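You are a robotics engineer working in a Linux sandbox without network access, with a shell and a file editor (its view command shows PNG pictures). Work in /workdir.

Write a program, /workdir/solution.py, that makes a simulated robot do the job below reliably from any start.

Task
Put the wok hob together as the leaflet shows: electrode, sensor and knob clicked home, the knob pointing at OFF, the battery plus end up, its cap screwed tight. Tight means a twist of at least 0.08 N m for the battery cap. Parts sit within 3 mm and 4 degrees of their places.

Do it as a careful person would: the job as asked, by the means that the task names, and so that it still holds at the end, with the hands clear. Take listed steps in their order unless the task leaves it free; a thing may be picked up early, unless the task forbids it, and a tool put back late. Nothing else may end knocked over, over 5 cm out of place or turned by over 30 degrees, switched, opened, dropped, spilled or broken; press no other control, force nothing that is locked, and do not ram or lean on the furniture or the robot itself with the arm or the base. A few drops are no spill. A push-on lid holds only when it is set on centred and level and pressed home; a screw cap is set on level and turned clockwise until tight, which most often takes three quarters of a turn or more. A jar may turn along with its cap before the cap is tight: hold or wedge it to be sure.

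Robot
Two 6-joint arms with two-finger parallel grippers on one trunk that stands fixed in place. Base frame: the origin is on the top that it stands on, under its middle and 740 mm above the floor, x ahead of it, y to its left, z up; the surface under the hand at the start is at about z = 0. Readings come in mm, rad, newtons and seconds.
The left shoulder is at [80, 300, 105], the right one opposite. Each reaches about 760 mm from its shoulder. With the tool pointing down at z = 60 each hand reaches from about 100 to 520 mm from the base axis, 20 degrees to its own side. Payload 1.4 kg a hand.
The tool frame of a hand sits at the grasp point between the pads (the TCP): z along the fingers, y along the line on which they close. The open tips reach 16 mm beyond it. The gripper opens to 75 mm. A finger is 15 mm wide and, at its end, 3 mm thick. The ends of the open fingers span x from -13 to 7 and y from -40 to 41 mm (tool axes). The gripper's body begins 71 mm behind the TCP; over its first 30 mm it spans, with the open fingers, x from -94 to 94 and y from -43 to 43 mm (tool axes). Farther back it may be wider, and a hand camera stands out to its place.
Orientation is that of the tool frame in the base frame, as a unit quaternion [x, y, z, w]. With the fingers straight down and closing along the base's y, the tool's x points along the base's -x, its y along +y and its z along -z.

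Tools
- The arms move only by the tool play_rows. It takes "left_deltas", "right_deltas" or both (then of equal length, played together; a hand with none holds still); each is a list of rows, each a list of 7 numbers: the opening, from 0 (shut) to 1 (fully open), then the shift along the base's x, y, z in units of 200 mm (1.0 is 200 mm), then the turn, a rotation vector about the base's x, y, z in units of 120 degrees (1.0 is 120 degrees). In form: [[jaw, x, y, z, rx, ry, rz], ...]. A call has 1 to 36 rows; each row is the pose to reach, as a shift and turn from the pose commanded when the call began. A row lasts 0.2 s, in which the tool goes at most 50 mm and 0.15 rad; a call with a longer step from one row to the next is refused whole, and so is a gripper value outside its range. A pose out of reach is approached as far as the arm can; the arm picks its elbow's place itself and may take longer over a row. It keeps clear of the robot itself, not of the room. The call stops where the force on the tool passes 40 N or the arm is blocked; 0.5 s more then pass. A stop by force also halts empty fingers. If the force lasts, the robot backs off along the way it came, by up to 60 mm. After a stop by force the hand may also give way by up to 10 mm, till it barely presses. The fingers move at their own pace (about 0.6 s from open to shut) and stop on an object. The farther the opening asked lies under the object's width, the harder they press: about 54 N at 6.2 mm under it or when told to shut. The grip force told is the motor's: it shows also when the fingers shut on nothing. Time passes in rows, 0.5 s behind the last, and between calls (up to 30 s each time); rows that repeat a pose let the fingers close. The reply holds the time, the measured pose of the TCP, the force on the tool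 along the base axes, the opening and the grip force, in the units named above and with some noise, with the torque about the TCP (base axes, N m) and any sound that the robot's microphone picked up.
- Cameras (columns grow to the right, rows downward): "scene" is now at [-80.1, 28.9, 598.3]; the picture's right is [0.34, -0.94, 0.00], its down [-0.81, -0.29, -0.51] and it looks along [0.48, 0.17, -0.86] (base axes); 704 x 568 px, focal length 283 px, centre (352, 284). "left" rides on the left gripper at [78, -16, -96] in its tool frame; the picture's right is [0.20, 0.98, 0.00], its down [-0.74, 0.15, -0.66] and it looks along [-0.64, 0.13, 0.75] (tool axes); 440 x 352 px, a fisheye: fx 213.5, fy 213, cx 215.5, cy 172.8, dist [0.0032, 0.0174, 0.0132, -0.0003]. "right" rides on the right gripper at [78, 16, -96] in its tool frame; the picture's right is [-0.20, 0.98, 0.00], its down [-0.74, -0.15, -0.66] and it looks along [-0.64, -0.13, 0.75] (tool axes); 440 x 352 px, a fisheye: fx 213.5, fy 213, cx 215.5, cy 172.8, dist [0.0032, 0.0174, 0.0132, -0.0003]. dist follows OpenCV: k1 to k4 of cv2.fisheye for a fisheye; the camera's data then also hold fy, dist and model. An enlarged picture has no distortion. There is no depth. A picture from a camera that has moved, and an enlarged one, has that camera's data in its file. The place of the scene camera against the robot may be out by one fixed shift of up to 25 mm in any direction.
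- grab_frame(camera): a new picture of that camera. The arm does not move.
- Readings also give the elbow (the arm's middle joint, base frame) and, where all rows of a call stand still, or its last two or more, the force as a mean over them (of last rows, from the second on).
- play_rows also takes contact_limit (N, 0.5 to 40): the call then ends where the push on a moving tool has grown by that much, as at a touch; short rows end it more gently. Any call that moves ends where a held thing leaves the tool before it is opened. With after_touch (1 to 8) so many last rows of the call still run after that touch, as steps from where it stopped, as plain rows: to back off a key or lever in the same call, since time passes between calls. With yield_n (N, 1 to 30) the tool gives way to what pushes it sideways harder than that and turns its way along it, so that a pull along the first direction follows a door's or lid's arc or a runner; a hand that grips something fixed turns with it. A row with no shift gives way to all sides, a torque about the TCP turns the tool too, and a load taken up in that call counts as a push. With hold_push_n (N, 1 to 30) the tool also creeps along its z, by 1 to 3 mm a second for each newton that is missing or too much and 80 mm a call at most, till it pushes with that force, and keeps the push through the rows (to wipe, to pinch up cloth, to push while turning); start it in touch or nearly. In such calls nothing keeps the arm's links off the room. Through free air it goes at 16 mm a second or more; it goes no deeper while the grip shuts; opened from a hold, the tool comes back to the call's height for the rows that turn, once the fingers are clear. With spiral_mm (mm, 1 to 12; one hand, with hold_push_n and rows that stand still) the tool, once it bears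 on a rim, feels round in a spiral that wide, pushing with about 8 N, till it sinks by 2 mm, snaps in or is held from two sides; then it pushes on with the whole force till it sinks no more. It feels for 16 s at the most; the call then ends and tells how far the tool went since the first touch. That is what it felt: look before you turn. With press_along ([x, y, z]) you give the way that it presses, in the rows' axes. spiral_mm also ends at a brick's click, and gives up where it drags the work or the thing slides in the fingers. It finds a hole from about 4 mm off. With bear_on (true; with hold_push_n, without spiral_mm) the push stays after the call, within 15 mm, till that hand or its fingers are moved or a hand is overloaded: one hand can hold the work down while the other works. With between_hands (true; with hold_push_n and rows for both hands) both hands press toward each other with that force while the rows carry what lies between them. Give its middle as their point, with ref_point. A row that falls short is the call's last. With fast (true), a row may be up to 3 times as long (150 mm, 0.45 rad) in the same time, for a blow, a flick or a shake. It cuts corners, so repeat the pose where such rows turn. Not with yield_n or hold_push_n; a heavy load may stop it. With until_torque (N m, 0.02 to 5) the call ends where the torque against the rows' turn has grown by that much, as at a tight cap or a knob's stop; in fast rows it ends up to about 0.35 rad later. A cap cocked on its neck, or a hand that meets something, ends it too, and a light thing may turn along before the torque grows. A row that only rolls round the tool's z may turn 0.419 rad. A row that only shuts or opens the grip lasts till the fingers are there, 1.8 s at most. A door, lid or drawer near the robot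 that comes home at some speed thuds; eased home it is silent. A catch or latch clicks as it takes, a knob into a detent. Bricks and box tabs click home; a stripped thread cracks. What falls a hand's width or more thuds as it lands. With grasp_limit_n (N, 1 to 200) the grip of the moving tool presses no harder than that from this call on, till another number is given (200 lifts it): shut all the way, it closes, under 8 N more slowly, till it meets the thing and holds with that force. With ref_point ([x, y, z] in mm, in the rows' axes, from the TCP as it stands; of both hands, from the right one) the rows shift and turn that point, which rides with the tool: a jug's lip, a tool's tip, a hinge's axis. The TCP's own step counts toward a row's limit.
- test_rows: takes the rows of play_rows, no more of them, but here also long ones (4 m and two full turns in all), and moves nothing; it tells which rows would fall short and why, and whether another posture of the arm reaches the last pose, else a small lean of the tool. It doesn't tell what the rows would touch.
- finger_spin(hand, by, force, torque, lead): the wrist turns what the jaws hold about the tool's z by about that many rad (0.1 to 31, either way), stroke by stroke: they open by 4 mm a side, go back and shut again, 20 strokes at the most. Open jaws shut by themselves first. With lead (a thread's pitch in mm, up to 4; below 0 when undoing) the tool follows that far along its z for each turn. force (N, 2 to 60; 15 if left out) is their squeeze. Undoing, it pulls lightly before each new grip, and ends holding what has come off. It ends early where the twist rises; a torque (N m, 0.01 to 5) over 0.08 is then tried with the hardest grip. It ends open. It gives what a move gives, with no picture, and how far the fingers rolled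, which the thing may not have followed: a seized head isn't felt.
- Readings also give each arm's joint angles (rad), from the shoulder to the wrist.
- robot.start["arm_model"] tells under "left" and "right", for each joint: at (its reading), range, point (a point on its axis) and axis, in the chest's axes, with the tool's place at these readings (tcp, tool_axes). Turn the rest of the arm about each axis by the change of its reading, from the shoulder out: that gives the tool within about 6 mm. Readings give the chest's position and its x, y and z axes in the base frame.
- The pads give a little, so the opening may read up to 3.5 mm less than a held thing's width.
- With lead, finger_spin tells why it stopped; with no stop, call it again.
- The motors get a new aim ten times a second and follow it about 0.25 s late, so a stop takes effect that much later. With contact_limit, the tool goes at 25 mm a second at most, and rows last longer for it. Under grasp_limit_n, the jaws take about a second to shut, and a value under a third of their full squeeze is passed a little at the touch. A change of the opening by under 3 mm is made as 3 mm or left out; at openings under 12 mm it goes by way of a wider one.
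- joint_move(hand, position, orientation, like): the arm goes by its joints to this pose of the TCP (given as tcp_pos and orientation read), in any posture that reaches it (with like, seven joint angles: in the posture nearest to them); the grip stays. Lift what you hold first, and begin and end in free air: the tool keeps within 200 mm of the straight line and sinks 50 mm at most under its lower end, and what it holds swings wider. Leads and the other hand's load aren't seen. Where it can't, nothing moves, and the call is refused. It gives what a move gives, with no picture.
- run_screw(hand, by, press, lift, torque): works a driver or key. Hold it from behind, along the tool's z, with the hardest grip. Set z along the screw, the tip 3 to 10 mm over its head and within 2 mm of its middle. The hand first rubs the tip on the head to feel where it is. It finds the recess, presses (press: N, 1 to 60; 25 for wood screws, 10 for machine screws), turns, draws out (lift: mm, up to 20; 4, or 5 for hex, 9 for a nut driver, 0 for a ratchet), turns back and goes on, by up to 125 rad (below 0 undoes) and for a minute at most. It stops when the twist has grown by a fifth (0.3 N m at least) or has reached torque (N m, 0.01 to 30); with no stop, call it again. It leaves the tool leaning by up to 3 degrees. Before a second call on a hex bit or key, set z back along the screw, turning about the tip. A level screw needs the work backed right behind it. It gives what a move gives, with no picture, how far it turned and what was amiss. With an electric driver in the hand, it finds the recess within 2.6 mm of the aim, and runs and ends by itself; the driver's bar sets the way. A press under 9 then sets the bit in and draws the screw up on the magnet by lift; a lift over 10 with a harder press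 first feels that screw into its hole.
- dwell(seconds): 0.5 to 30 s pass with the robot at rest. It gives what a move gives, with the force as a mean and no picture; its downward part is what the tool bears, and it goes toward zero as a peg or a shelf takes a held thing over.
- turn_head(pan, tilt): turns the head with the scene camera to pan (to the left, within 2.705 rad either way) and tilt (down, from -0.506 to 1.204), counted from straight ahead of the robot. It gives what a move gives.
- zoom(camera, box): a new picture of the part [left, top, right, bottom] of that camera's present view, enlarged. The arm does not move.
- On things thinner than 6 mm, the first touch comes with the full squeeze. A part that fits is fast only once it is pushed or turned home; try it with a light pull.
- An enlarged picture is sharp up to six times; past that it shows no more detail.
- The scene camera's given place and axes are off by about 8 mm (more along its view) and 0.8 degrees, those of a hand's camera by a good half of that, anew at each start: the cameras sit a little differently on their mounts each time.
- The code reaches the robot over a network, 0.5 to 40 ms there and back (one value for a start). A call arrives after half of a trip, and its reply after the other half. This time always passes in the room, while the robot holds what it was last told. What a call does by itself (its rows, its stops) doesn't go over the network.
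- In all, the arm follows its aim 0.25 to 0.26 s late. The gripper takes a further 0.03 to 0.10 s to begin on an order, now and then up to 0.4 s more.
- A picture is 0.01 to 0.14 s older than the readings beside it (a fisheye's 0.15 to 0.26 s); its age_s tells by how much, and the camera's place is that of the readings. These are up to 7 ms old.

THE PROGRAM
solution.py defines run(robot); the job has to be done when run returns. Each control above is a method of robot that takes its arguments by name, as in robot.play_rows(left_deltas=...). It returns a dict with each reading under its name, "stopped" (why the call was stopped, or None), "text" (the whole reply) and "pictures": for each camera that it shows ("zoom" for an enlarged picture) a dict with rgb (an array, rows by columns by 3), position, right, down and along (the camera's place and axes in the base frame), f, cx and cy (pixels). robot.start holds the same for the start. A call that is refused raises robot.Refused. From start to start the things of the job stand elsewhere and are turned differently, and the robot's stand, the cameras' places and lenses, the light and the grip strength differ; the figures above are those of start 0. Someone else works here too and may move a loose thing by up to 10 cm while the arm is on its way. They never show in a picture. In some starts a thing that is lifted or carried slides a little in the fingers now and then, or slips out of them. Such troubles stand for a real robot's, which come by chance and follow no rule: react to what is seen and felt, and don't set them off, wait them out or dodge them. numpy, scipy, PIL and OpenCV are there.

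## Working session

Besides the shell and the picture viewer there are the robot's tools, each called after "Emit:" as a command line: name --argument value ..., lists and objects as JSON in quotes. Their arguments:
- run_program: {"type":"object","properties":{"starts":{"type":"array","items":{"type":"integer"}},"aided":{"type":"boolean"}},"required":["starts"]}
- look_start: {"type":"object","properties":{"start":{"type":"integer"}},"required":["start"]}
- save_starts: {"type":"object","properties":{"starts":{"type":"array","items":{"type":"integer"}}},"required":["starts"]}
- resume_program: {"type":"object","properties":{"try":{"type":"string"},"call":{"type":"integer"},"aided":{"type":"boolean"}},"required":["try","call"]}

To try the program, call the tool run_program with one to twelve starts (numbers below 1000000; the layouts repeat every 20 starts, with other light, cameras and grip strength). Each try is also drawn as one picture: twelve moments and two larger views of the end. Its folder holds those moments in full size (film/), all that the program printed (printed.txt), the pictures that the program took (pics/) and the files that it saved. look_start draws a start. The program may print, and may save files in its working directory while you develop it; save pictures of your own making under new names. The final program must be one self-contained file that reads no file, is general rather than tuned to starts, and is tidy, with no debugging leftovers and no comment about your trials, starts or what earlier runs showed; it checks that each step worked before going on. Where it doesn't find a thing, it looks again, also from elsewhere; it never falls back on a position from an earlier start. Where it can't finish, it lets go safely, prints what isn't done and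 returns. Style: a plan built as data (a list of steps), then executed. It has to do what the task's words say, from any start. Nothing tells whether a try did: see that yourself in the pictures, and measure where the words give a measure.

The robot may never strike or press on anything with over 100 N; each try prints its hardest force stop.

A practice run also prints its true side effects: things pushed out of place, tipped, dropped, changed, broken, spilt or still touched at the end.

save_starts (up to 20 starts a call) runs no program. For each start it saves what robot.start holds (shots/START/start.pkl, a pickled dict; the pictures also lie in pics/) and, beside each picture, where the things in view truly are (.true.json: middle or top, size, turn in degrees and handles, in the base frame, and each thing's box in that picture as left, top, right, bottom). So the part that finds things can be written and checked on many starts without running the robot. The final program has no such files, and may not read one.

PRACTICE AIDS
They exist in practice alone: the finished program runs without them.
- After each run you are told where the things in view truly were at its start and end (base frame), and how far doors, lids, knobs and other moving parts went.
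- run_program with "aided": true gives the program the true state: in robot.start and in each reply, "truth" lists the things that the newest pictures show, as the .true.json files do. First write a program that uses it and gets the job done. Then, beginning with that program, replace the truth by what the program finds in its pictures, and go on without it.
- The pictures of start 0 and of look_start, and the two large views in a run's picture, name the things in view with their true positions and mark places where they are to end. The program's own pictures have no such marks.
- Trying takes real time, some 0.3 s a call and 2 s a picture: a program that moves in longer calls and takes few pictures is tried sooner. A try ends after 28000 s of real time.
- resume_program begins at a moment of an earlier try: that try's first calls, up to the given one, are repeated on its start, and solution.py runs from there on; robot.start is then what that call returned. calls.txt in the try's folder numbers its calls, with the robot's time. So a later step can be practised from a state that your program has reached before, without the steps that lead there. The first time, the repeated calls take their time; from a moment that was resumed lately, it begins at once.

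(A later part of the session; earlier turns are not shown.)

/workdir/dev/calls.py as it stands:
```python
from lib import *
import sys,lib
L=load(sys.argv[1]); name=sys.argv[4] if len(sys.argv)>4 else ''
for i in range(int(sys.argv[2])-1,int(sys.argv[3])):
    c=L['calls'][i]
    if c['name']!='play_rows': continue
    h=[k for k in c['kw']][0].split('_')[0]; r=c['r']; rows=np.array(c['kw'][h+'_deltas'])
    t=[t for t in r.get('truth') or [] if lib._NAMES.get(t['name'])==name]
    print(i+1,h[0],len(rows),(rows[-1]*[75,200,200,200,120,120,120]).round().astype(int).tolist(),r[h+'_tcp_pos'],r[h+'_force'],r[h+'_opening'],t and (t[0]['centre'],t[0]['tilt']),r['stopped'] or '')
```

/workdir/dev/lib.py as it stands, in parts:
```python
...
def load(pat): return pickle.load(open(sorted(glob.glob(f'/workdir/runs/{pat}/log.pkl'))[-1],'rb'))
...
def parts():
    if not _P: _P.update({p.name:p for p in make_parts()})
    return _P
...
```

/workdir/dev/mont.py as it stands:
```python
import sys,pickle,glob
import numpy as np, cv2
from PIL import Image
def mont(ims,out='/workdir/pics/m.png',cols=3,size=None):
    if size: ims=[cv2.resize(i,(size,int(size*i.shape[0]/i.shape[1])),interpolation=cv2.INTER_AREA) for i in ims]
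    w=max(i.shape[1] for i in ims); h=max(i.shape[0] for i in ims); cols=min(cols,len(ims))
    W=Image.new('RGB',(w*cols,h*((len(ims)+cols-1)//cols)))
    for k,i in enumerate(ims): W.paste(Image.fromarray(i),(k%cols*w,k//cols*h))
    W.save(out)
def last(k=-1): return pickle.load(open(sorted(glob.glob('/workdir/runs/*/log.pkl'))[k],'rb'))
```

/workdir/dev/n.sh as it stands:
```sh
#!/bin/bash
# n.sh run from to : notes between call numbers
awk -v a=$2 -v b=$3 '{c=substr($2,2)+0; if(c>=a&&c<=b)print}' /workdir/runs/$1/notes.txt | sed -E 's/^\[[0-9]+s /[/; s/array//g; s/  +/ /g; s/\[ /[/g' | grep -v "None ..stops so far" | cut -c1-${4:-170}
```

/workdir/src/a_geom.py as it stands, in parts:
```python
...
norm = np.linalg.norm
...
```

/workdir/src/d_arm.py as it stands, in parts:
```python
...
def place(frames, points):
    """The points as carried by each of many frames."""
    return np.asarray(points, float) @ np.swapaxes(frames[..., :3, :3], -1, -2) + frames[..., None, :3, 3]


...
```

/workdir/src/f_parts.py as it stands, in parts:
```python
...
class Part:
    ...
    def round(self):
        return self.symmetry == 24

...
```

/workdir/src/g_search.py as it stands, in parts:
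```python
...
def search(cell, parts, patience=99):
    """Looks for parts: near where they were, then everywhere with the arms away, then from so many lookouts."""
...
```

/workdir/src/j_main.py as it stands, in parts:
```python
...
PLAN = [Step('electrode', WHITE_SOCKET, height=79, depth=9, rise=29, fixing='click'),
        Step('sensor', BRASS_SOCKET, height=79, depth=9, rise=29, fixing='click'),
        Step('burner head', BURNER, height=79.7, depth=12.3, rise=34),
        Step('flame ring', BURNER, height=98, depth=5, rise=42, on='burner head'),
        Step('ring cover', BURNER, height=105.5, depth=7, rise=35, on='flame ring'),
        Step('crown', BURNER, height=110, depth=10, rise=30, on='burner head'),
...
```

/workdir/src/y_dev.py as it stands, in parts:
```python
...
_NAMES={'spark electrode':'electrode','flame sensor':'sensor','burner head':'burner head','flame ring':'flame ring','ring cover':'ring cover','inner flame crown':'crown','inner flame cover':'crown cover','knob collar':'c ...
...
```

Emit:
run_program --starts '[0,1,3,5,8,9,10,11,14,15]' --aided true

```text
start 0: the program ran to its end; ended at 914 s after 1032 calls; force stops 0; side effects: none; picture: runs/018_start0/film.png
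truly, at the start (base frame, mm): burner head middle [464.0, -75.0, 32.0], turned -90.0 degrees; flame ring middle [464.0, -208.0, 19.0], turned -90.0 degrees; ring cover middle [336.0, -208.0, 19.0], turned -90.0 degrees; inner flame crown middle [351.0, -120.0, 23.0], turned -73.0 degrees; inner flame cover middle [260.0, -74.0, 20.0], turned 169.0 degrees; wok stand middle [423.0, 445.0, 49.0], turned 96.0 degrees; knob collar middle [280.0, 437.0, 17.0], turned -179.0 degrees; hob battery middle [159.0, -229.0, 25.0], turned -93.0 degrees; spark electrode middle [153.0, -153.0, 6.0], turned 134.0 degrees; flame sensor middle [219.0, -179.0, 19.0], turned -96.0 degrees; hob knob middle [179.0, 308.0, 13.0], turned 77.0 degrees; battery cap middle [200.0, 431.0, 13.0], turned 116.0 degrees; orange t-shirt middle [368.0, -378.0, 36.0], its own corners (two of the hem, then the upper outer ends) [[372.0, -457.0, 5.0], [364.0, -385.0, 5.0], [466.0, -329.0, 5.0], [291.0, -433.0, 5.0]], the middle of its top edge [391.0, -294.0, 9.0], 21% lying open; washing basket middle [377.0, -381.0, 40.0], turned 0.0 degrees; wok hob case middle [372.0, 130.0, 53.0], turned -90.0 degrees; wok hob work board middle [372.0, 130.0, 13.0], turned -90.0 degrees
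truly, at the end (base frame, mm): burner head middle [406.0, 130.0, 100.0], turned -81.0 degrees; flame ring middle [406.0, 131.0, 105.0], turned -7.0 degrees; ring cover middle [407.0, 131.0, 113.0], turned -51.0 degrees; inner flame crown middle [407.0, 130.0, 121.0], turned -57.0 degrees; inner flame cover middle [406.0, 130.0, 133.0], turned -154.0 degrees; wok stand middle [408.0, 130.0, 109.0], turned 0.0 degrees; knob collar middle [272.0, 55.0, 77.0], turned 108.0 degrees; hob battery middle [273.0, 205.0, 67.0], turned -59.0 degrees; spark electrode middle [361.0, 174.0, 97.0], turned 114.0 degrees; flame sensor middle [361.0, 86.0, 98.0], turned -113.0 degrees; hob knob middle [272.0, 55.0, 95.0], turned -90.0 degrees; battery cap middle [272.0, 205.0, 85.0], turned 84.0 degrees; orange t-shirt middle [368.0, -378.0, 36.0], its own corners (two of the hem, then the upper outer ends) [[372.0, -457.0, 5.0], [364.0, -385.0, 5.0], [466.0, -329.0, 5.0], [291.0, -433.0, 5.0]], the middle of its top edge [391.0, -294.0, 9.0], 21% lying open; washing basket middle [377.0, -381.0, 40.0], turned 0.0 degrees; wok hob case middle [372.0, 130.0, 53.0], turned -90.0 degrees; gas rail leaflet middle [641.0, 365.0, 133.0], turned -90.0 degrees
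The hob is assembled.

start 1: the program ran to its end; ended at 962 s after 1024 calls; force stops 0; side effects: none; picture: runs/018_start1/film.png
truly, at the start (base frame, mm): burner head middle [464.0, -75.0, 32.0], turned -90.0 degrees; flame ring middle [464.0, -208.0, 19.0], turned -90.0 degrees; ring cover middle [336.0, -208.0, 19.0], turned -90.0 degrees; inner flame crown middle [340.0, -117.0, 23.0], turned 85.0 degrees; inner flame cover middle [189.0, -202.0, 8.0], turned -135.0 degrees; wok stand middle [420.0, 385.0, 49.0], turned -90.0 degrees; knob collar middle [263.0, 412.0, 17.0], turned 40.0 degrees; hob battery middle [163.0, -264.0, 25.0], turned 12.0 degrees; spark electrode middle [158.0, -74.0, 6.0], turned 154.0 degrees; flame sensor middle [172.0, -147.0, 7.0], turned 170.0 degrees; hob knob middle [185.0, 272.0, 13.0], turned 61.0 degrees; battery cap middle [251.0, 501.0, 25.0], turned 83.0 degrees; orange t-shirt middle [368.0, -378.0, 36.0], its own corners (two of the hem, then the upper outer ends) [[372.0, -457.0, 5.0], [364.0, -385.0, 5.0], [466.0, -329.0, 5.0], [291.0, -433.0, 5.0]], the middle of its top edge [391.0, -294.0, 9.0], 21% lying open; washing basket middle [377.0, -381.0, 40.0], turned 0.0 degrees; wok hob case middle [372.0, 130.0, 53.0], turned -90.0 degrees; wok hob work board middle [372.0, 130.0, 13.0], turned -90.0 degrees
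truly, at the end (base frame, mm): burner head middle [407.0, 130.0, 100.0], turned -76.0 degrees; flame ring middle [407.0, 129.0, 105.0], turned -13.0 degrees; ring cover middle [407.0, 129.0, 113.0], turned -69.0 degrees; inner flame crown middle [407.0, 130.0, 121.0], turned 110.0 degrees; inner flame cover middle [408.0, 130.0, 133.0], turned -129.0 degrees; wok stand middle [408.0, 129.0, 109.0], turned -180.0 degrees; knob collar middle [271.0, 55.0, 77.0], turned -37.0 degrees; spark electrode middle [361.0, 174.0, 97.0], turned -141.0 degrees; flame sensor middle [361.0, 86.0, 98.0], turned -71.0 degrees; hob knob middle [272.0, 55.0, 95.0], turned -89.0 degrees; battery cap middle [272.0, 205.0, 85.0], turned 5.0 degrees; orange t-shirt middle [368.0, -378.0, 36.0], its own corners (two of the hem, then the upper outer ends) [[372.0, -457.0, 5.0], [364.0, -385.0, 5.0], [466.0, -329.0, 5.0], [291.0, -433.0, 5.0]], the middle of its top edge [391.0, -294.0, 9.0], 21% lying open; washing basket middle [377.0, -381.0, 40.0], turned 0.0 degrees; gas rail leaflet middle [641.0, 365.0, 133.0], turned -90.0 degrees; wok hob case middle [372.0, 130.0, 53.0], turned -90.0 degrees; light switch rocker middle [735.0, -400.0, 583.0], turned to 7.0 degrees (shut -7.0, open 7.0)
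truly, parts that move: light switch rocker turns from -7 (shut) to 7 (open) degrees: 7 at the start, 7 to 7 on the way, 7 at the end
wok stand: the left arm was halted: stopped in row 3 (left hand): the held thing left the tool; the commanded pose is now the measured one
The hob is assembled.

start 3: the program ran to its end; ended at 1052 s after 1146 calls; force stops 0; side effects: none; picture: runs/018_start3/film.png
truly, at the start (base frame, mm): burner head middle [464.0, -75.0, 32.0], turned -90.0 degrees; flame ring middle [464.0, -208.0, 19.0], turned -90.0 degrees; ring cover middle [336.0, -208.0, 19.0], turned -90.0 degrees; inner flame crown middle [338.0, -104.0, 23.0], turned 32.0 degrees; inner flame cover middle [255.0, -58.0, 20.0], turned 57.0 degrees; wok stand middle [422.0, 364.0, 49.0], turned -2.0 degrees; knob collar middle [265.0, 419.0, 17.0], turned 47.0 degrees; hob battery middle [207.0, -232.0, 25.0], turned -142.0 degrees; spark electrode middle [198.0, -96.0, 6.0], turned -170.0 degrees; flame sensor middle [153.0, -180.0, 7.0], turned 142.0 degrees; hob knob middle [285.0, 304.0, 25.0], turned 175.0 degrees; battery cap middle [250.0, 501.0, 25.0], turned -126.0 degrees; orange t-shirt middle [368.0, -378.0, 36.0], its own corners (two of the hem, then the upper outer ends) [[372.0, -457.0, 5.0], [364.0, -385.0, 5.0], [466.0, -329.0, 5.0], [291.0, -433.0, 5.0]], the middle of its top edge [391.0, -294.0, 9.0], 21% lying open; washing basket middle [377.0, -381.0, 40.0], turned 0.0 degrees; wok hob case middle [372.0, 130.0, 53.0], turned -90.0 degrees; wok hob work board middle [372.0, 130.0, 13.0], turned -90.0 degrees
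truly, at the end (base frame, mm): burner head middle [407.0, 131.0, 100.0], turned -77.0 degrees; flame ring middle [408.0, 131.0, 105.0], turned -20.0 degrees; ring cover middle [408.0, 130.0, 113.0], turned -48.0 degrees; inner flame crown middle [408.0, 130.0, 121.0], turned 47.0 degrees; inner flame cover middle [408.0, 130.0, 133.0], turned 97.0 degrees; wok stand middle [407.0, 130.0, 109.0], turned -90.0 degrees; knob collar middle [272.0, 56.0, 77.0], turned -31.0 degrees; hob battery middle [272.0, 204.0, 67.0], turned -110.0 degrees; spark electrode middle [361.0, 174.0, 97.0], turned -147.0 degrees; flame sensor middle [361.0, 86.0, 98.0], turned -34.0 degrees; hob knob middle [272.0, 55.0, 95.0], turned -89.0 degrees; battery cap middle [272.0, 205.0, 85.0], turned -173.0 degrees; orange t-shirt middle [368.0, -378.0, 36.0], its own corners (two of the hem, then the upper outer ends) [[372.0, -457.0, 5.0], [364.0, -385.0, 5.0], [466.0, -329.0, 5.0], [291.0, -433.0, 5.0]], the middle of its top edge [391.0, -294.0, 9.0], 21% lying open; washing basket middle [377.0, -381.0, 40.0], turned 0.0 degrees; gas rail leaflet middle [641.0, 365.0, 133.0], turned -90.0 degrees; wok hob case middle [372.0, 130.0, 53.0], turned -90.0 degrees
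battery: the fingers do not get down around the battery
knob: the knob is not where it was
battery cap: the battery cap does not go into its seat
The hob is assembled.

start 5: the program ran to its end; ended at 1039 s after 1127 calls; force stops 0; side effects: none; picture: runs/018_start5/film.png
truly, at the start (base frame, mm): burner head middle [456.0, -65.0, 32.0], turned -169.0 degrees; flame ring middle [464.0, -208.0, 19.0], turned -90.0 degrees; ring cover middle [337.0, -188.0, 19.0], turned -86.0 degrees; inner flame crown middle [362.0, -89.0, 23.0], turned -95.0 degrees; inner flame cover middle [195.0, -221.0, 8.0], turned -5.0 degrees; wok stand middle [410.0, 406.0, 49.0], turned 14.0 degrees; knob collar middle [262.0, 390.0, 17.0], turned -90.0 degrees; hob battery middle [247.0, -235.0, 37.0], turned -90.0 degrees; spark electrode middle [267.0, -54.0, 18.0], turned 131.0 degrees; flame sensor middle [201.0, -174.0, 6.0], turned 177.0 degrees; hob knob middle [186.0, 258.0, 13.0], turned -63.0 degrees; battery cap middle [196.0, 507.0, 13.0], turned 47.0 degrees; orange t-shirt middle [368.0, -378.0, 36.0], its own corners (two of the hem, then the upper outer ends) [[372.0, -457.0, 5.0], [364.0, -385.0, 5.0], [466.0, -329.0, 5.0], [291.0, -433.0, 5.0]], the middle of its top edge [391.0, -294.0, 9.0], 21% lying open; washing basket middle [377.0, -381.0, 40.0], turned 0.0 degrees; wok hob case middle [372.0, 130.0, 53.0], turned -90.0 degrees; wok hob work board middle [372.0, 130.0, 13.0], turned -90.0 degrees
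truly, at the end (base frame, mm): burner head middle [407.0, 130.0, 100.0], turned -164.0 degrees; flame ring middle [408.0, 131.0, 105.0], turned -10.0 degrees; ring cover middle [407.0, 130.0, 113.0], turned -69.0 degrees; inner flame crown middle [407.0, 130.0, 121.0], turned -98.0 degrees; inner flame cover middle [408.0, 129.0, 133.0], turned -4.0 degrees; wok stand middle [406.0, 131.0, 109.0], turned -90.0 degrees; knob collar middle [272.0, 55.0, 77.0], turned -164.0 degrees; hob battery middle [272.0, 205.0, 67.0], turned -23.0 degrees; spark electrode middle [361.0, 174.0, 97.0], turned 77.0 degrees; flame sensor middle [361.0, 86.0, 98.0], turned 22.0 degrees; hob knob middle [272.0, 55.0, 95.0], turned -89.0 degrees; battery cap middle [272.0, 205.0, 85.0], turned 5.0 degrees; orange t-shirt middle [368.0, -378.0, 36.0], its own corners (two of the hem, then the upper outer ends) [[372.0, -457.0, 5.0], [364.0, -385.0, 5.0], [466.0, -329.0, 5.0], [291.0, -433.0, 5.0]], the middle of its top edge [391.0, -294.0, 9.0], 21% lying open; washing basket middle [377.0, -381.0, 40.0], turned 0.0 degrees; light switch rocker middle [735.0, -400.0, 583.0], turned to 7.0 degrees (shut -7.0, open 7.0); wok hob case middle [372.0, 130.0, 53.0], turned -90.0 degrees
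truly, parts that move: light switch rocker turns from -7 (shut) to 7 (open) degrees: 7 at the start, 7 to 7 on the way, 7 at the end
wok stand: the left arm was halted: stopped in row 4 (left hand): the held thing left the tool; the commanded pose is now the measured one
The hob is assembled.

start 8: the program ran to its end; ended at 1087 s after 1106 calls; force stops 0; side effects: none; picture: runs/018_start8/film.png
truly, at the start (base frame, mm): burner head middle [464.0, -75.0, 32.0], turned -90.0 degrees; flame ring middle [464.0, -208.0, 19.0], turned -90.0 degrees; ring cover middle [336.0, -208.0, 19.0], turned -90.0 degrees; inner flame crown middle [170.0, -20.0, 11.0], turned 143.0 degrees; inner flame cover middle [239.0, -77.0, 20.0], turned -169.0 degrees; wok stand middle [420.0, 385.0, 49.0], turned -90.0 degrees; knob collar middle [370.0, 528.0, 17.0], turned -176.0 degrees; hob battery middle [170.0, -255.0, 25.0], turned -124.0 degrees; spark electrode middle [283.0, -73.0, 18.0], turned 179.0 degrees; flame sensor middle [217.0, -171.0, 18.0], turned -25.0 degrees; hob knob middle [218.0, 295.0, 25.0], turned -42.0 degrees; battery cap middle [198.0, 447.0, 13.0], turned -27.0 degrees; orange t-shirt middle [368.0, -378.0, 36.0], its own corners (two of the hem, then the upper outer ends) [[372.0, -457.0, 5.0], [364.0, -385.0, 5.0], [466.0, -329.0, 5.0], [291.0, -433.0, 5.0]], the middle of its top edge [391.0, -294.0, 9.0], 21% lying open; washing basket middle [377.0, -381.0, 40.0], turned 0.0 degrees; wok hob case middle [372.0, 130.0, 53.0], turned -90.0 degrees; wok hob work board middle [372.0, 130.0, 13.0], turned -90.0 degrees
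truly, at the end (base frame, mm): burner head middle [407.0, 130.0, 100.0], turned -78.0 degrees; flame ring middle [406.0, 130.0, 105.0], turned -13.0 degrees; ring cover middle [406.0, 130.0, 113.0], turned -40.0 degrees; inner flame crown middle [406.0, 130.0, 121.0], turned -165.0 degrees; inner flame cover middle [405.0, 130.0, 133.0], turned -134.0 degrees; wok stand middle [406.0, 129.0, 109.0], turned 180.0 degrees; knob collar middle [271.0, 55.0, 77.0], turned 120.0 degrees; hob battery middle [272.0, 206.0, 67.0], turned -75.0 degrees; spark electrode middle [361.0, 174.0, 97.0], turned 128.0 degrees; flame sensor middle [361.0, 86.0, 98.0], turned -125.0 degrees; hob knob middle [272.0, 55.0, 95.0], turned -91.0 degrees; battery cap middle [272.0, 205.0, 85.0], turned 165.0 degrees; orange t-shirt middle [368.0, -378.0, 36.0], its own corners (two of the hem, then the upper outer ends) [[372.0, -457.0, 5.0], [364.0, -385.0, 5.0], [466.0, -329.0, 5.0], [291.0, -433.0, 5.0]], the middle of its top edge [391.0, -294.0, 9.0], 21% lying open; washing basket middle [377.0, -381.0, 40.0], turned 0.0 degrees; wok hob case middle [372.0, 130.0, 53.0], turned -90.0 degrees; gas rail leaflet middle [641.0, 365.0, 133.0], turned -90.0 degrees
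battery cap: the battery cap does not go into its seat
The hob is assembled.

start 9: the program ran to its end; ended at 896 s after 948 calls; force stops 0; side effects: none; picture: runs/018_start9/film.png
truly, at the start (base frame, mm): burner head middle [455.0, -174.0, 32.0], turned -168.0 degrees; flame ring middle [464.0, -308.0, 19.0], turned -90.0 degrees; ring cover middle [336.0, -308.0, 19.0], turned -90.0 degrees; inner flame crown middle [341.0, -215.0, 23.0], turned -149.0 degrees; inner flame cover middle [176.0, -318.0, 8.0], turned -84.0 degrees; wok stand middle [420.0, 285.0, 49.0], turned -90.0 degrees; knob collar middle [349.0, 425.0, 17.0], turned 40.0 degrees; hob battery middle [247.0, -335.0, 37.0], turned -90.0 degrees; spark electrode middle [166.0, -158.0, 6.0], turned -136.0 degrees; flame sensor middle [152.0, -237.0, 7.0], turned 128.0 degrees; hob knob middle [155.0, 179.0, 13.0], turned 139.0 degrees; battery cap middle [243.0, 318.0, 25.0], turned 151.0 degrees; orange t-shirt middle [368.0, -478.0, 36.0], its own corners (two of the hem, then the upper outer ends) [[372.0, -557.0, 5.0], [364.0, -485.0, 5.0], [466.0, -429.0, 5.0], [291.0, -533.0, 5.0]], the middle of its top edge [391.0, -394.0, 9.0], 21% lying open; washing basket middle [377.0, -481.0, 40.0], turned 0.0 degrees; gas rail leaflet middle [641.0, 265.0, 133.0], turned -90.0 degrees; wok hob leaflet middle [645.0, -197.0, 133.0], turned -89.0 degrees
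truly, at the end (base frame, mm): burner head middle [406.0, 30.0, 100.0], turned -144.0 degrees; flame ring middle [406.0, 29.0, 105.0], turned -42.0 degrees; ring cover middle [406.0, 30.0, 113.0], turned -18.0 degrees; inner flame crown middle [407.0, 30.0, 121.0], turned -124.0 degrees; inner flame cover middle [407.0, 30.0, 133.0], turned 170.0 degrees; wok stand middle [409.0, 30.0, 109.0], turned -90.0 degrees; knob collar middle [271.0, -45.0, 77.0], turned -41.0 degrees; hob battery middle [271.0, 105.0, 67.0], turned 8.0 degrees; spark electrode middle [361.0, 74.0, 97.0], turned 66.0 degrees; flame sensor middle [361.0, -14.0, 98.0], turned -40.0 degrees; hob knob middle [272.0, -45.0, 95.0], turned -90.0 degrees; battery cap middle [272.0, 105.0, 85.0], turned 72.0 degrees; orange t-shirt middle [368.0, -478.0, 36.0], its own corners (two of the hem, then the upper outer ends) [[372.0, -557.0, 5.0], [364.0, -485.0, 5.0], [466.0, -429.0, 5.0], [291.0, -533.0, 5.0]], the middle of its top edge [391.0, -394.0, 9.0], 21% lying open; washing basket middle [377.0, -481.0, 40.0], turned 0.0 degrees; checked tea towel middle [405.0, 570.0, 21.0], its own corners [[261.0, 570.0, 1.0], [417.0, 506.0, 1.0], [503.0, 634.0, 1.0], [368.0, 613.0, 4.0]], 22% lying open; gas rail leaflet middle [641.0, 265.0, 133.0], turned -90.0 degrees
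The hob is assembled.

start 10: the program ran to its end; ended at 1154 s after 1192 calls; force stops 0; side effects: none; picture: runs/018_start10/film.png
truly, at the start (base frame, mm): burner head middle [464.0, -175.0, 32.0], turned -90.0 degrees; flame ring middle [464.0, -308.0, 19.0], turned -90.0 degrees; ring cover middle [321.0, -286.0, 19.0], turned -6.0 degrees; inner flame crown middle [204.0, -127.0, 12.0], turned -180.0 degrees; inner flame cover middle [167.0, -335.0, 8.0], turned -3.0 degrees; wok stand middle [420.0, 285.0, 49.0], turned -90.0 degrees; knob collar middle [280.0, 316.0, 17.0], turned -17.0 degrees; hob battery middle [247.0, -335.0, 37.0], turned -90.0 degrees; spark electrode middle [278.0, -159.0, 18.0], turned -116.0 degrees; flame sensor middle [183.0, -234.0, 7.0], turned -166.0 degrees; hob knob middle [204.0, 187.0, 20.0], turned -88.0 degrees; battery cap middle [252.0, 458.0, 13.0], turned -50.0 degrees; orange t-shirt middle [368.0, -478.0, 36.0], its own corners (two of the hem, then the upper outer ends) [[372.0, -557.0, 5.0], [364.0, -485.0, 5.0], [466.0, -429.0, 5.0], [291.0, -533.0, 5.0]], the middle of its top edge [391.0, -394.0, 9.0], 21% lying open; washing basket middle [377.0, -481.0, 40.0], turned 0.0 degrees; gas rail leaflet middle [641.0, 265.0, 133.0], turned -90.0 degrees; wok hob case middle [372.0, 30.0, 53.0], turned -90.0 degrees
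truly, at the end (base frame, mm): burner head middle [407.0, 30.0, 100.0], turned -59.0 degrees; flame ring middle [407.0, 30.0, 105.0], turned -29.0 degrees; ring cover middle [408.0, 29.0, 113.0], turned 65.0 degrees; inner flame crown middle [407.0, 30.0, 121.0], turned 137.0 degrees; inner flame cover middle [407.0, 29.0, 133.0], turned 116.0 degrees; wok stand middle [408.0, 29.0, 109.0], turned -90.0 degrees; knob collar middle [272.0, -45.0, 77.0], turned -81.0 degrees; hob battery middle [272.0, 105.0, 67.0], turned 6.0 degrees; spark electrode middle [361.0, 74.0, 97.0], turned 80.0 degrees; flame sensor middle [361.0, -14.0, 98.0], turned -66.0 degrees; hob knob middle [272.0, -45.0, 95.0], turned -89.0 degrees; battery cap middle [272.0, 105.0, 85.0], turned -167.0 degrees; orange t-shirt middle [368.0, -478.0, 36.0], its own corners (two of the hem, then the upper outer ends) [[372.0, -557.0, 5.0], [364.0, -485.0, 5.0], [466.0, -429.0, 5.0], [291.0, -533.0, 5.0]], the middle of its top edge [391.0, -394.0, 9.0], 21% lying open; washing basket middle [377.0, -481.0, 40.0], turned 0.0 degrees; checked tea towel middle [405.0, 570.0, 21.0], its own corners [[261.0, 570.0, 1.0], [417.0, 506.0, 1.0], [503.0, 634.0, 1.0], [368.0, 613.0, 4.0]], 22% lying open; gas rail leaflet middle [641.0, 265.0, 133.0], turned -90.0 degrees
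electrode: the electrode does not go into its seat
knob: the knob is not where it was
The hob is assembled.

start 11: the program ran to its end; ended at 1050 s after 1088 calls; force stops 0; side effects: none; picture: runs/018_start11/film.png
truly, at the start (base frame, mm): burner head middle [464.0, 25.0, 32.0], turned -90.0 degrees; flame ring middle [464.0, -108.0, 19.0], turned -90.0 degrees; ring cover middle [323.0, -92.0, 19.0], turned -18.0 degrees; inner flame crown middle [371.0, 21.0, 23.0], turned 141.0 degrees; inner flame cover middle [158.0, -62.0, 8.0], turned 108.0 degrees; wok stand middle [420.0, 485.0, 49.0], turned -90.0 degrees; knob collar middle [317.0, 635.0, 14.0], turned 33.0 degrees; hob battery middle [175.0, -148.0, 25.0], turned -69.0 degrees; spark electrode middle [206.0, 58.0, 6.0], turned 159.0 degrees; flame sensor middle [203.0, -115.0, 10.0], turned -164.0 degrees; battery cap middle [197.0, 529.0, 13.0], turned -67.0 degrees; orange t-shirt middle [368.0, -278.0, 36.0], its own corners (two of the hem, then the upper outer ends) [[372.0, -357.0, 5.0], [364.0, -285.0, 5.0], [466.0, -229.0, 5.0], [291.0, -333.0, 5.0]], the middle of its top edge [391.0, -194.0, 9.0], 21% lying open; wok hob case middle [372.0, 230.0, 53.0], turned -90.0 degrees; washing basket middle [377.0, -281.0, 40.0], turned 0.0 degrees; wok hob work board middle [372.0, 230.0, 13.0], turned -90.0 degrees; gas rail leaflet middle [641.0, 465.0, 133.0], turned -90.0 degrees
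truly, at the end (base frame, mm): burner head middle [407.0, 230.0, 100.0], turned -64.0 degrees; flame ring middle [408.0, 229.0, 105.0], turned -47.0 degrees; ring cover middle [408.0, 229.0, 113.0], turned 40.0 degrees; inner flame crown middle [407.0, 229.0, 121.0], turned 133.0 degrees; inner flame cover middle [407.0, 229.0, 133.0], turned 173.0 degrees; wok stand middle [408.0, 230.0, 109.0], turned 180.0 degrees; knob collar middle [273.0, 155.0, 77.0], turned -97.0 degrees; hob battery middle [271.0, 304.0, 67.0], turned 22.0 degrees; spark electrode middle [361.0, 274.0, 97.0], turned 128.0 degrees; flame sensor middle [361.0, 186.0, 98.0], turned -54.0 degrees; hob knob middle [272.0, 155.0, 95.0], turned -90.0 degrees; battery cap middle [272.0, 305.0, 85.0], turned -85.0 degrees; wok hob case middle [372.0, 230.0, 53.0], turned -90.0 degrees; orange t-shirt middle [368.0, -278.0, 36.0], its own corners (two of the hem, then the upper outer ends) [[372.0, -357.0, 5.0], [364.0, -285.0, 5.0], [466.0, -229.0, 5.0], [291.0, -333.0, 5.0]], the middle of its top edge [391.0, -194.0, 9.0], 21% lying open; washing basket middle [377.0, -281.0, 40.0], turned 0.0 degrees; wok hob work board middle [372.0, 230.0, 13.0], turned -90.0 degrees
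electrode: the electrode is not where it was
The hob is assembled.

start 14: the program ran to its end; ended at 910 s after 989 calls; force stops 0; side effects: none; picture: runs/018_start14/film.png
truly, at the start (base frame, mm): burner head middle [457.0, -89.0, 32.0], turned -2.0 degrees; flame ring middle [464.0, -208.0, 19.0], turned -90.0 degrees; ring cover middle [336.0, -208.0, 19.0], turned -90.0 degrees; inner flame crown middle [323.0, -44.0, 23.0], turned -50.0 degrees; inner flame cover middle [173.0, -43.0, 8.0], turned -159.0 degrees; wok stand middle [420.0, 385.0, 49.0], turned -90.0 degrees; knob collar middle [262.0, 390.0, 17.0], turned -90.0 degrees; hob battery middle [170.0, -239.0, 25.0], turned -67.0 degrees; spark electrode middle [164.0, -137.0, 6.0], turned 109.0 degrees; flame sensor middle [247.0, -180.0, 36.0], turned -90.0 degrees; hob knob middle [186.0, 258.0, 13.0], turned 98.0 degrees; orange t-shirt middle [368.0, -378.0, 36.0], its own corners (two of the hem, then the upper outer ends) [[372.0, -457.0, 5.0], [364.0, -385.0, 5.0], [466.0, -329.0, 5.0], [291.0, -433.0, 5.0]], the middle of its top edge [391.0, -294.0, 9.0], 21% lying open; washing basket middle [377.0, -381.0, 40.0], turned 0.0 degrees; wok hob case middle [372.0, 130.0, 53.0], turned -90.0 degrees; wok hob work board middle [372.0, 130.0, 13.0], turned -90.0 degrees; gas rail leaflet middle [641.0, 365.0, 133.0], turned -90.0 degrees
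truly, at the end (base frame, mm): burner head middle [407.0, 130.0, 100.0], turned 7.0 degrees; flame ring middle [406.0, 129.0, 105.0], turned -17.0 degrees; ring cover middle [406.0, 129.0, 113.0], turned -44.0 degrees; inner flame crown middle [407.0, 130.0, 121.0], turned 5.0 degrees; inner flame cover middle [406.0, 129.0, 133.0], turned -117.0 degrees; wok stand middle [407.0, 130.0, 109.0], turned -180.0 degrees; knob collar middle [271.0, 55.0, 77.0], turned -154.0 degrees; spark electrode middle [361.0, 174.0, 97.0], turned 88.0 degrees; flame sensor middle [361.0, 86.0, 98.0], turned -59.0 degrees; hob knob middle [272.0, 55.0, 95.0], turned -90.0 degrees; battery cap middle [272.0, 205.0, 85.0], turned -69.0 degrees; orange t-shirt middle [368.0, -378.0, 36.0], its own corners (two of the hem, then the upper outer ends) [[372.0, -457.0, 5.0], [364.0, -385.0, 5.0], [466.0, -329.0, 5.0], [291.0, -433.0, 5.0]], the middle of its top edge [391.0, -294.0, 9.0], 21% lying open; washing basket middle [377.0, -381.0, 40.0], turned 0.0 degrees; wok hob case middle [372.0, 130.0, 53.0], turned -90.0 degrees; gas rail leaflet middle [641.0, 365.0, 133.0], turned -90.0 degrees; light switch rocker middle [735.0, -400.0, 583.0], turned to 7.0 degrees (shut -7.0, open 7.0)
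truly, parts that move: light switch rocker turns from -7 (shut) to 7 (open) degrees: 7 at the start, 7 to 7 on the way, 7 at the end
battery: the fingers do not get down around the battery
knob: the knob is not where it was
knob: the left arm was halted: out of reach, approached as far as the arm can: row 2 (row 2: the arm would meet the robot's body; short by 4.0 mm and 0.0 rad)
The hob is assembled.

start 15: the program ran to its end; ended at 911 s after 922 calls; force stops 0; side effects: none; picture: runs/018_start15/film.png
truly, at the start (base frame, mm): burner head middle [464.0, -225.0, 32.0], turned -90.0 degrees; flame ring middle [464.0, -358.0, 19.0], turned -90.0 degrees; ring cover middle [336.0, -358.0, 19.0], turned -90.0 degrees; inner flame crown middle [187.0, -177.0, 11.0], turned 70.0 degrees; inner flame cover middle [161.0, -264.0, 8.0], turned -31.0 degrees; wok stand middle [433.0, 282.0, 49.0], turned -94.0 degrees; knob collar middle [280.0, 255.0, 17.0], turned 120.0 degrees; spark electrode middle [278.0, -269.0, 18.0], turned -178.0 degrees; flame sensor middle [201.0, -331.0, 7.0], turned 62.0 degrees; hob knob middle [163.0, 184.0, 13.0], turned 14.0 degrees; battery cap middle [224.0, 340.0, 25.0], turned -103.0 degrees; wok hob leaflet middle [641.0, -255.0, 133.0], turned -90.0 degrees; checked tea towel middle [405.0, 520.0, 21.0], its own corners [[261.0, 520.0, 1.0], [417.0, 456.0, 1.0], [503.0, 584.0, 1.0], [368.0, 563.0, 4.0]], 22% lying open; orange t-shirt middle [368.0, -528.0, 36.0], its own corners (two of the hem, then the upper outer ends) [[372.0, -607.0, 5.0], [364.0, -535.0, 5.0], [466.0, -479.0, 5.0], [291.0, -583.0, 5.0]], the middle of its top edge [391.0, -444.0, 9.0], 21% lying open; gas rail leaflet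 middle [641.0, 215.0, 133.0], turned -90.0 degrees; washing basket middle [377.0, -531.0, 40.0], turned 0.0 degrees
truly, at the end (base frame, mm): burner head middle [407.0, -20.0, 100.0], turned -71.0 degrees; flame ring middle [407.0, -21.0, 105.0], turned -43.0 degrees; ring cover middle [408.0, -20.0, 113.0], turned -18.0 degrees; inner flame crown middle [407.0, -21.0, 121.0], turned 145.0 degrees; inner flame cover middle [407.0, -20.0, 133.0], turned 62.0 degrees; wok stand middle [409.0, -21.0, 109.0], turned -180.0 degrees; knob collar middle [272.0, -96.0, 77.0], turned 56.0 degrees; spark electrode middle [361.0, 24.0, 97.0], turned 93.0 degrees; flame sensor middle [361.0, -64.0, 98.0], turned -64.0 degrees; hob knob middle [272.0, -95.0, 95.0], turned -91.0 degrees; battery cap middle [272.0, 55.0, 85.0], turned 172.0 degrees; orange t-shirt middle [368.0, -528.0, 36.0], its own corners (two of the hem, then the upper outer ends) [[372.0, -607.0, 5.0], [364.0, -535.0, 5.0], [466.0, -479.0, 5.0], [291.0, -583.0, 5.0]], the middle of its top edge [391.0, -444.0, 9.0], 21% lying open; checked tea towel middle [405.0, 520.0, 21.0], its own corners [[261.0, 520.0, 1.0], [417.0, 456.0, 1.0], [503.0, 584.0, 1.0], [368.0, 563.0, 4.0]], 22% lying open; washing basket middle [377.0, -531.0, 40.0], turned 0.0 degrees
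crown: the right arm was halted: stopped in row 6 (right hand): the held thing left the tool; the commanded pose is now the measured one
The hob is assembled.
```

```bash
cd /workdir; cp -r src src_bak4; cd dev; cat > chk.py <<'E'
from lib import *
import sys,lib
for d in sorted(glob.glob(f'/workdir/runs/{sys.argv[1]}_*'),key=lambda s:int(s.split('start')[1])):
    L=load(d.split('/')[-1]); tr={}
    for c in L['calls']:
        for t in c['r'].get('truth') or []: tr[t['name']]=t
    txt=d.split('/')[-1][4:]
    if tr:
        y0=[t for t in L['start']['truth'] if t['name']=='flame ring'][0]['centre'][1]+338
        for k,n in lib._NAMES.items():
            s=[s for s in PLAN if s.part==n][0]; t=tr[k]; off=np.array(t['centre'])-[372+s.place[0],y0+s.place[1],s.height+parts()[n].height/2]
            if norm(off)>1.7 or t['tilt']>1: txt+=f' {n}{off} t{t["tilt"]}'
    txt+=' thud'+str([i+1 for i,c in enumerate(L['calls']) if 'thud' in c['r']['text']])
    F=[(round(norm(c['r'][h+'_force'])),i+1) for i,c in enumerate(L['calls']) for h in('left','right') if h+'_force' in c['r']]
    txt+=f' F{max(F)}'+' stalls'+str([int(re.search(r' c(\d+)',s)[1]) for s in L['notes'] if 'STALL' in s])
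    txt+=' '+str([(int(re.search(r' c(\d+)',s)[1]),s.split('TROUBLE the ')[-1][:32]) for s in L['notes'] if 'TROUBLE' in s])
    txt+=' '+' '.join(s.split('] ',1)[1] for s in L['notes'] if 'SCREWED' in s or 'GONE' in s and 0)
    print(txt)
E
python chk.py 018; grep -h "   >" ../runs/018_*/notes.txt | sed -E 's/^\[[^]]*\] +> //' | sed -E 's/[0-9]+(\.[0-9]+)?/N/g' | sort | uniq -c | sort -rn | cut -c1-200; grep -h "wall in" ../runs/018_*/notes.txt
```

```text
start0 thud[] F(17, 745) stalls[800, 828, 856] [] SCREWED -740.00 [0.47 0.11 0.09 0.  ]
start1 thud[] F(25, 217) stalls[163] [(958, 'left arm was halted: stopped in ')] SCREWED -740.00 [0.62 0.22 4.14 0.  ]
start3 thud[] F(23, 228) stalls[806, 833, 856, 879] [(623, 'fingers do not get down around t'), (684, 'knob is not where it was'), (902, 'battery cap does not go into its')] SCREWED -740.00 [ 0.41 -0.16  0.28  0.  ]
start5 thud[] F(38, 809) stalls[752, 863, 886] [(1054, 'left arm was halted: stopped in ')] SCREWED -740.00 [ 0.41 -0.08  4.29  0.  ] SCREWED -20.00 [0.84 0.57 0.66 0.  ]
start8 crown cover[-2.25  0.    0.  ] t0 thud[] F(24, 292) stalls[152, 787, 813, 841, 869] [(894, 'battery cap does not go into its')] SCREWED -880.00 [ 0.28 -0.28  3.76  0.  ]
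start9 wok stand[1.75 0.   0.15] t0 thud[] F(26, 222) stalls[672] [] SCREWED -740.00 [0.76 0.58 0.76 0.  ]
start10 thud[] F(20, 879) stalls[126, 147, 173, 199, 986, 1014] [(232, 'electrode does not go into its s'), (809, 'knob is not where it was')] SCREWED -740.00 [0.75 0.48 2.42 0.  ]
start11 thud[] F(25, 249) stalls[334] [(97, 'electrode is not where it was')] SCREWED -740.00 [0.76 0.24 0.86 0.  ]
start14 thud[] F(21, 750) stalls[131] [(558, 'fingers do not get down around t'), (683, 'knob is not where it was'), (694, 'left arm was halted: out of reac')] SCREWED -740.00 [0.57 0.23 0.42 0.  ]
start15 wok stand[ 1.75 -1.    0.15] t0 thud[] F(20, 690) stalls[] [(430, 'right arm was halted: stopped in')] SCREWED -740.00 [0.73 0.32 4.65 0.  ]
     30 play_rows None ['heard: snap']
      2 play_rows stopped in row N (left hand): the held thing left the tool; the commanded pose is now the measured one ['stopped in row N (left hand): the held thing left the tool; the commanded pos
      1 play_rows stopped in row N (right hand): the held thing left the tool; the commanded pose is now the measured one ['stopped in row N (right hand): the held thing left the tool; the commanded p
      1 play_rows None ["left hand out of reach, approached as far as the arm can: row N (row N: the arm would meet the robot's body; short by N mm and N rad)"]
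[1406s c1031 v262] wall in calls 1276.11 cpu 87.31
[1460s c1023 v276] wall in calls 1310.22 cpu 108.84
[1733s c1191 v321] wall in calls 1553.80 cpu 137.98
[1486s c1087 v353] wall in calls 1306.96 cpu 132.68
[1362s c988 v275] wall in calls 1236.19 cpu 94.75
[1395s c921 v262] wall in calls 1222.62 cpu 119.12
[1643s c1145 v287] wall in calls 1510.34 cpu 99.30
[1618s c1126 v298] wall in calls 1466.89 cpu 111.72
[1749s c1105 v286] wall in calls 1547.97 cpu 158.32
[1374s c947 v271] wall in calls 1232.55 cpu 102.15
```

```bash
cd /workdir/dev; ./n.sh 018_start3 770 835 150 | grep -v "  h \| h [0-9]" | head -70; python calls.py 018_start3 785 806 'battery cap'
```

```text
[c770 v232] settle 4 [-0.03 0.49 0.74] [0.12 -0.1 -0.04]
[c771 v232] grip 28.80 58.30 [0.2, 0.1, 0.6]
[c774 v234] measure battery cap [232, 233] 0.84 [82. 8.] [90.2 9.4] x [-0.02 0.8 -0.62] [-0.47 1.17 0.03] cam [0.25 -0.24 -0.52]
[c774 v234] true (([-122., 371., 55.]), -126.0, 0, [43.0, 68.0]) [-121.38 371.59 54.83] 2.05
[c777 v234] settle 2 [-0.68 -1.14 -1.1 ] [0.06 0.23 -0.03]
[c779 v236] measure battery cap [234, 235] 0.81 [61. 40.] [70.6 46.4] x [0.33 0.19 1.62] [-1.1 -1.52 -0.01] cam [0.1 0.07 -0.61]
[c779 v236] true (([-97., 76., 116.]), 162.0, 1, [103.0, 129.0]) [-97.43 75.87 116.21] 1.11
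[c785 v236] settle 6 [0.22 0.17 1.14] [0.02 -0.14 0.16]
[c787 v238] measure battery cap [236, 237] 0.81 [62. 42.] [73. 47.] x [-0.11 0.18 0.1 ] [-0.08 0.04 0. ] cam [0.13 0.13 -0.24]
[c787 v238] true (([-100., 75., 98.]), 162.0, 0, [85.0, 110.0]) [-100.29 75.01 97.92] 0.21
[c793 v238] F 4 [-0.66 -0.07 10.1 -0.11 -0.3 0.16] [-0.6, 1.7, 4.5] [0.07, 0.03, 0.0]
[c794 v238] F 4 [-0.53 -0.79 10.05 -0.11 -0.28 0.13] [-1.7, -0.9, 4.9] [0.09, 0.01, 0.02]
[c795 v238] F 4 [0.64 -0.55 10.2 -0.12 -0.29 0.05] [1.0, 0.3, 6.0] [0.05, 0.02, -0.02]
[c796 v238] F 4 [0.14 0.44 10.17 -0.04 -0.37 -0. ] [-1.1, 1.9, 3.8] [0.06, 0.04, -0.05]
[c797 v238] F 4 [-1.54 0.46 9.93 0.07 -0.16 0.07] [-0.9, 0.8, 3.5] [0.05, 0.06, 0.0]
[c798 v238] F 4 [-1.77 -0.1 9.89 0.18 0.03 0.22] [-1.3, 0.1, 4.3] [0.05, 0.01, 0.03]
[c799 v238] F 4 [1.95 -1.13 10.24 0.01 -0.38 0.05] [2.2, 1.2, 6.4] [0.06, 0.04, -0.06]
[c800 v238] F 4 [0.37 1.56 9.91 0.39 -0.44 0.02] [-1.5, 1.9, 3.7] [0.03, -0.07, 0.0]
[c801 v238] F 4 [-2.68 1.99 9.78 0.54 -0.12 0.25] [-2.1, 0.8, 5.0] [0.07, -0.07, 0.02]
[c802 v238] F 4 [-2.85 -0.81 9.79 0.01 0.11 0.15] [-2.7, -1.3, 5.8] [0.08, -0.01, 0.02]
[c803 v238] F 4 [0.25 -2.33 10.06 -0.19 -0.07 0.21] [0.5, -1.2, 6.9] [0.08, 0.06, 0.08]
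[c804 v238] F 3 [-0.75 -0.12 10.01 -0.18 0.01 0.03] [-2.0, 0.2, 3.6] [0.04, -0.03, 0.02]
[c806 v240] measure battery cap [238, 239] 0.79 [65. 37.] [75.6 45.2] x [-0.03 -0.54 0.45] [-0.06 -0.02 0. ] cam [-0.37 0.47 -0.2 ]
[c806 v240] true (([-100., 74., 96.]), 162.0, 0, [83.0, 108.0]) [-100.77 74.38 96.01] 0.24
[c806 v240] STALL [-0.77 -0.67 10.46]
[c814 v240] settle 8 [-0.3 0.26 0.61] [-0.08 -0.15 0.02]
[c820 v240] F 4 [0.66 -0.24 10.37 -0.19 -0.49 -0.01] [0.0, 0.2, 4.4] [0.0, 0.07, 0.0]
[c821 v240] F 4 [0.66 -1.43 10.41 -0.18 -0.5 -0. ] [-0.3, -0.6, 5.7] [0.01, -0.01, 0.02]
[c822 v240] F 4 [1.74 -0.9 10.76 -0.22 -0.51 -0.07] [0.9, -0.3, 7.2] [0.06, 0.05, -0.03]
[c823 v240] F 4 [1.31 0.28 10.36 -0.1 -0.53 -0.12] [0.3, 0.5, 4.8] [-0.01, 0.08, -0.05]
[c824 v240] F 4 [-0.42 0.58 10.26 -0.07 -0.5 -0.1 ] [-0.3, -0.2, 4.2] [-0.01, 0.05, 0.01]
[c825 v240] F 4 [-0.83 -0.26 10.35 -0.09 -0.49 0.03] [-0.7, -0.2, 3.9] [0.04, 0.02, 0.01]
[c826 v240] F 4 [3. -1.12 10.75 -0.21 -0.75 -0.12] [1.9, -0.2, 5.3] [0.02, -0.01, -0.02]
[c827 v240] F 4 [1.4 1.71 10.54 -0.07 -0.84 -0.19] [-0.3, 1.0, 4.9] [0.02, 0.02, -0.06]
[c828 v240] F 4 [-1.75 1.71 10.52 0.18 -0.28 0. ] [-1.8, 0.8, 4.1] [0.0, 0.05, -0.05]
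[c829 v240] F 4 [-1.76 -0.82 10.43 -0.13 -0.14 -0.03] [-2.4, -1.7, 5.1] [0.06, 0.02, 0.02]
[c830 v240] F 4 [1.31 -2.18 10.58 -0.37 -0.27 -0.01] [0.4, -1.2, 7.2] [0.05, 0.07, 0.05]
[c831 v240] F 3 [0.62 0.02 10.67 -0.38 -0.25 -0.05] [-0.5, 0.0, 3.3] [-0.02, 0.03, -0.04]
[c833 v242] measure battery cap [240, 241] 0.79 [63. 37.] [72.6 45.8] x [-0.39 -0.33 -0. ] [0.04 0.05 -0. ] cam [-0.35 -0.1 -0.08]
[c833 v242] true (([-99., 74., 96.]), 162.0, 1, [83.0, 108.0]) [-99.83 74.77 96.22] 0.39
[c833 v242] STALL [0.22 -0.3 10.67]
785 l 1 [0, 0, 0, 1, 0, 0, 0] [267.0, 200.7, 108.1] [1.5, -0.3, -1.5] 28.5 ([272.0, 205.0, 98.0], 0) 
788 l 1 [0, 0, 0, -3, 0, 0, 0] [266.5, 200.1, 106.1] [2.7, 0.2, 0.8] 28.5 ([272.0, 204.0, 96.0], 0) 
789 l 1 [0, 0, 0, -2, 0, 0, 0] [266.7, 200.4, 106.0] [0.7, 0.7, 1.4] 28.5 ([272.0, 204.0, 96.0], 0) 
790 l 1 [0, 0, 0, -2, 0, 0, 0] [266.6, 201.1, 105.9] [2.6, -1.1, 2.8] 28.5 ([272.0, 204.0, 96.0], 0) 
791 l 1 [0, 0, 0, -2, 0, 0, 0] [266.5, 200.3, 105.7] [1.3, 0.9, 3.6] 28.5 ([272.0, 204.0, 96.0], 0) 
792 l 1 [0, 0, 0, -2, 0, 0, 0] [266.6, 200.7, 105.7] [1.3, -1.1, 6.4] 28.5 ([272.0, 204.0, 96.0], 1) 
793 l 3 [0, -2, 1, -2, 0, 1, 0] [266.5, 200.6, 105.5] [-0.6, 1.7, 4.5] 28.5 ([272.0, 204.0, 96.0], 1) 
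794 l 3 [0, 0, 2, 0, 0, 0, 0] [266.7, 201.5, 105.4] [-1.7, -0.9, 4.9] 28.5 ([272.0, 204.0, 96.0], 1) 
795 l 3 [0, -2, -1, 0, 0, 0, 0] [266.3, 200.8, 105.7] [1.0, 0.3, 6.0] 28.5 ([272.0, 204.0, 96.0], 1) 
796 l 3 [0, 0, -2, 0, 0, 0, 0] [266.3, 200.0, 105.5] [-1.1, 1.9, 3.8] 28.5 ([272.0, 204.0, 96.0], 1) 
797 l 3 [0, 2, 0, 0, 0, 0, 0] [266.4, 199.9, 105.3] [-0.9, 0.8, 3.5] 28.5 ([272.0, 204.0, 96.0], 0) 
798 l 3 [0, 1, 2, 0, 0, 0, 0] [267.0, 200.9, 105.4] [-1.3, 0.1, 4.3] 28.5 ([272.0, 204.0, 96.0], 0) 
799 l 3 [0, -4, 0, 0, 0, 0, 0] [265.9, 199.9, 105.7] [2.2, 1.2, 6.4] 28.5 ([272.0, 204.0, 96.0], 1) 
800 l 3 [0, 2, -3, 0, 0, 0, 0] [265.9, 199.3, 105.3] [-1.5, 1.9, 3.7] 28.5 ([272.0, 204.0, 95.0], 1) 
801 l 3 [0, 4, 1, 0, 0, 0, 0] [266.6, 200.2, 105.1] [-2.1, 0.8, 5.0] 28.5 ([272.0, 204.0, 95.0], 1) 
802 l 3 [0, 1, 4, 0, 0, 0, 0] [267.2, 201.5, 105.2] [-2.7, -1.3, 5.8] 28.5 ([272.0, 204.0, 96.0], 0) 
803 l 3 [0, -3, 2, 0, 0, 0, 0] [267.1, 201.6, 105.4] [0.5, -1.2, 6.9] 28.5 ([272.0, 204.0, 96.0], 0) 
804 l 3 [0, 1, -3, 2, 0, 0, 0] [266.4, 200.7, 105.6] [-2.0, 0.2, 3.6] 28.5 ([272.0, 204.0, 96.0], 0) 
```

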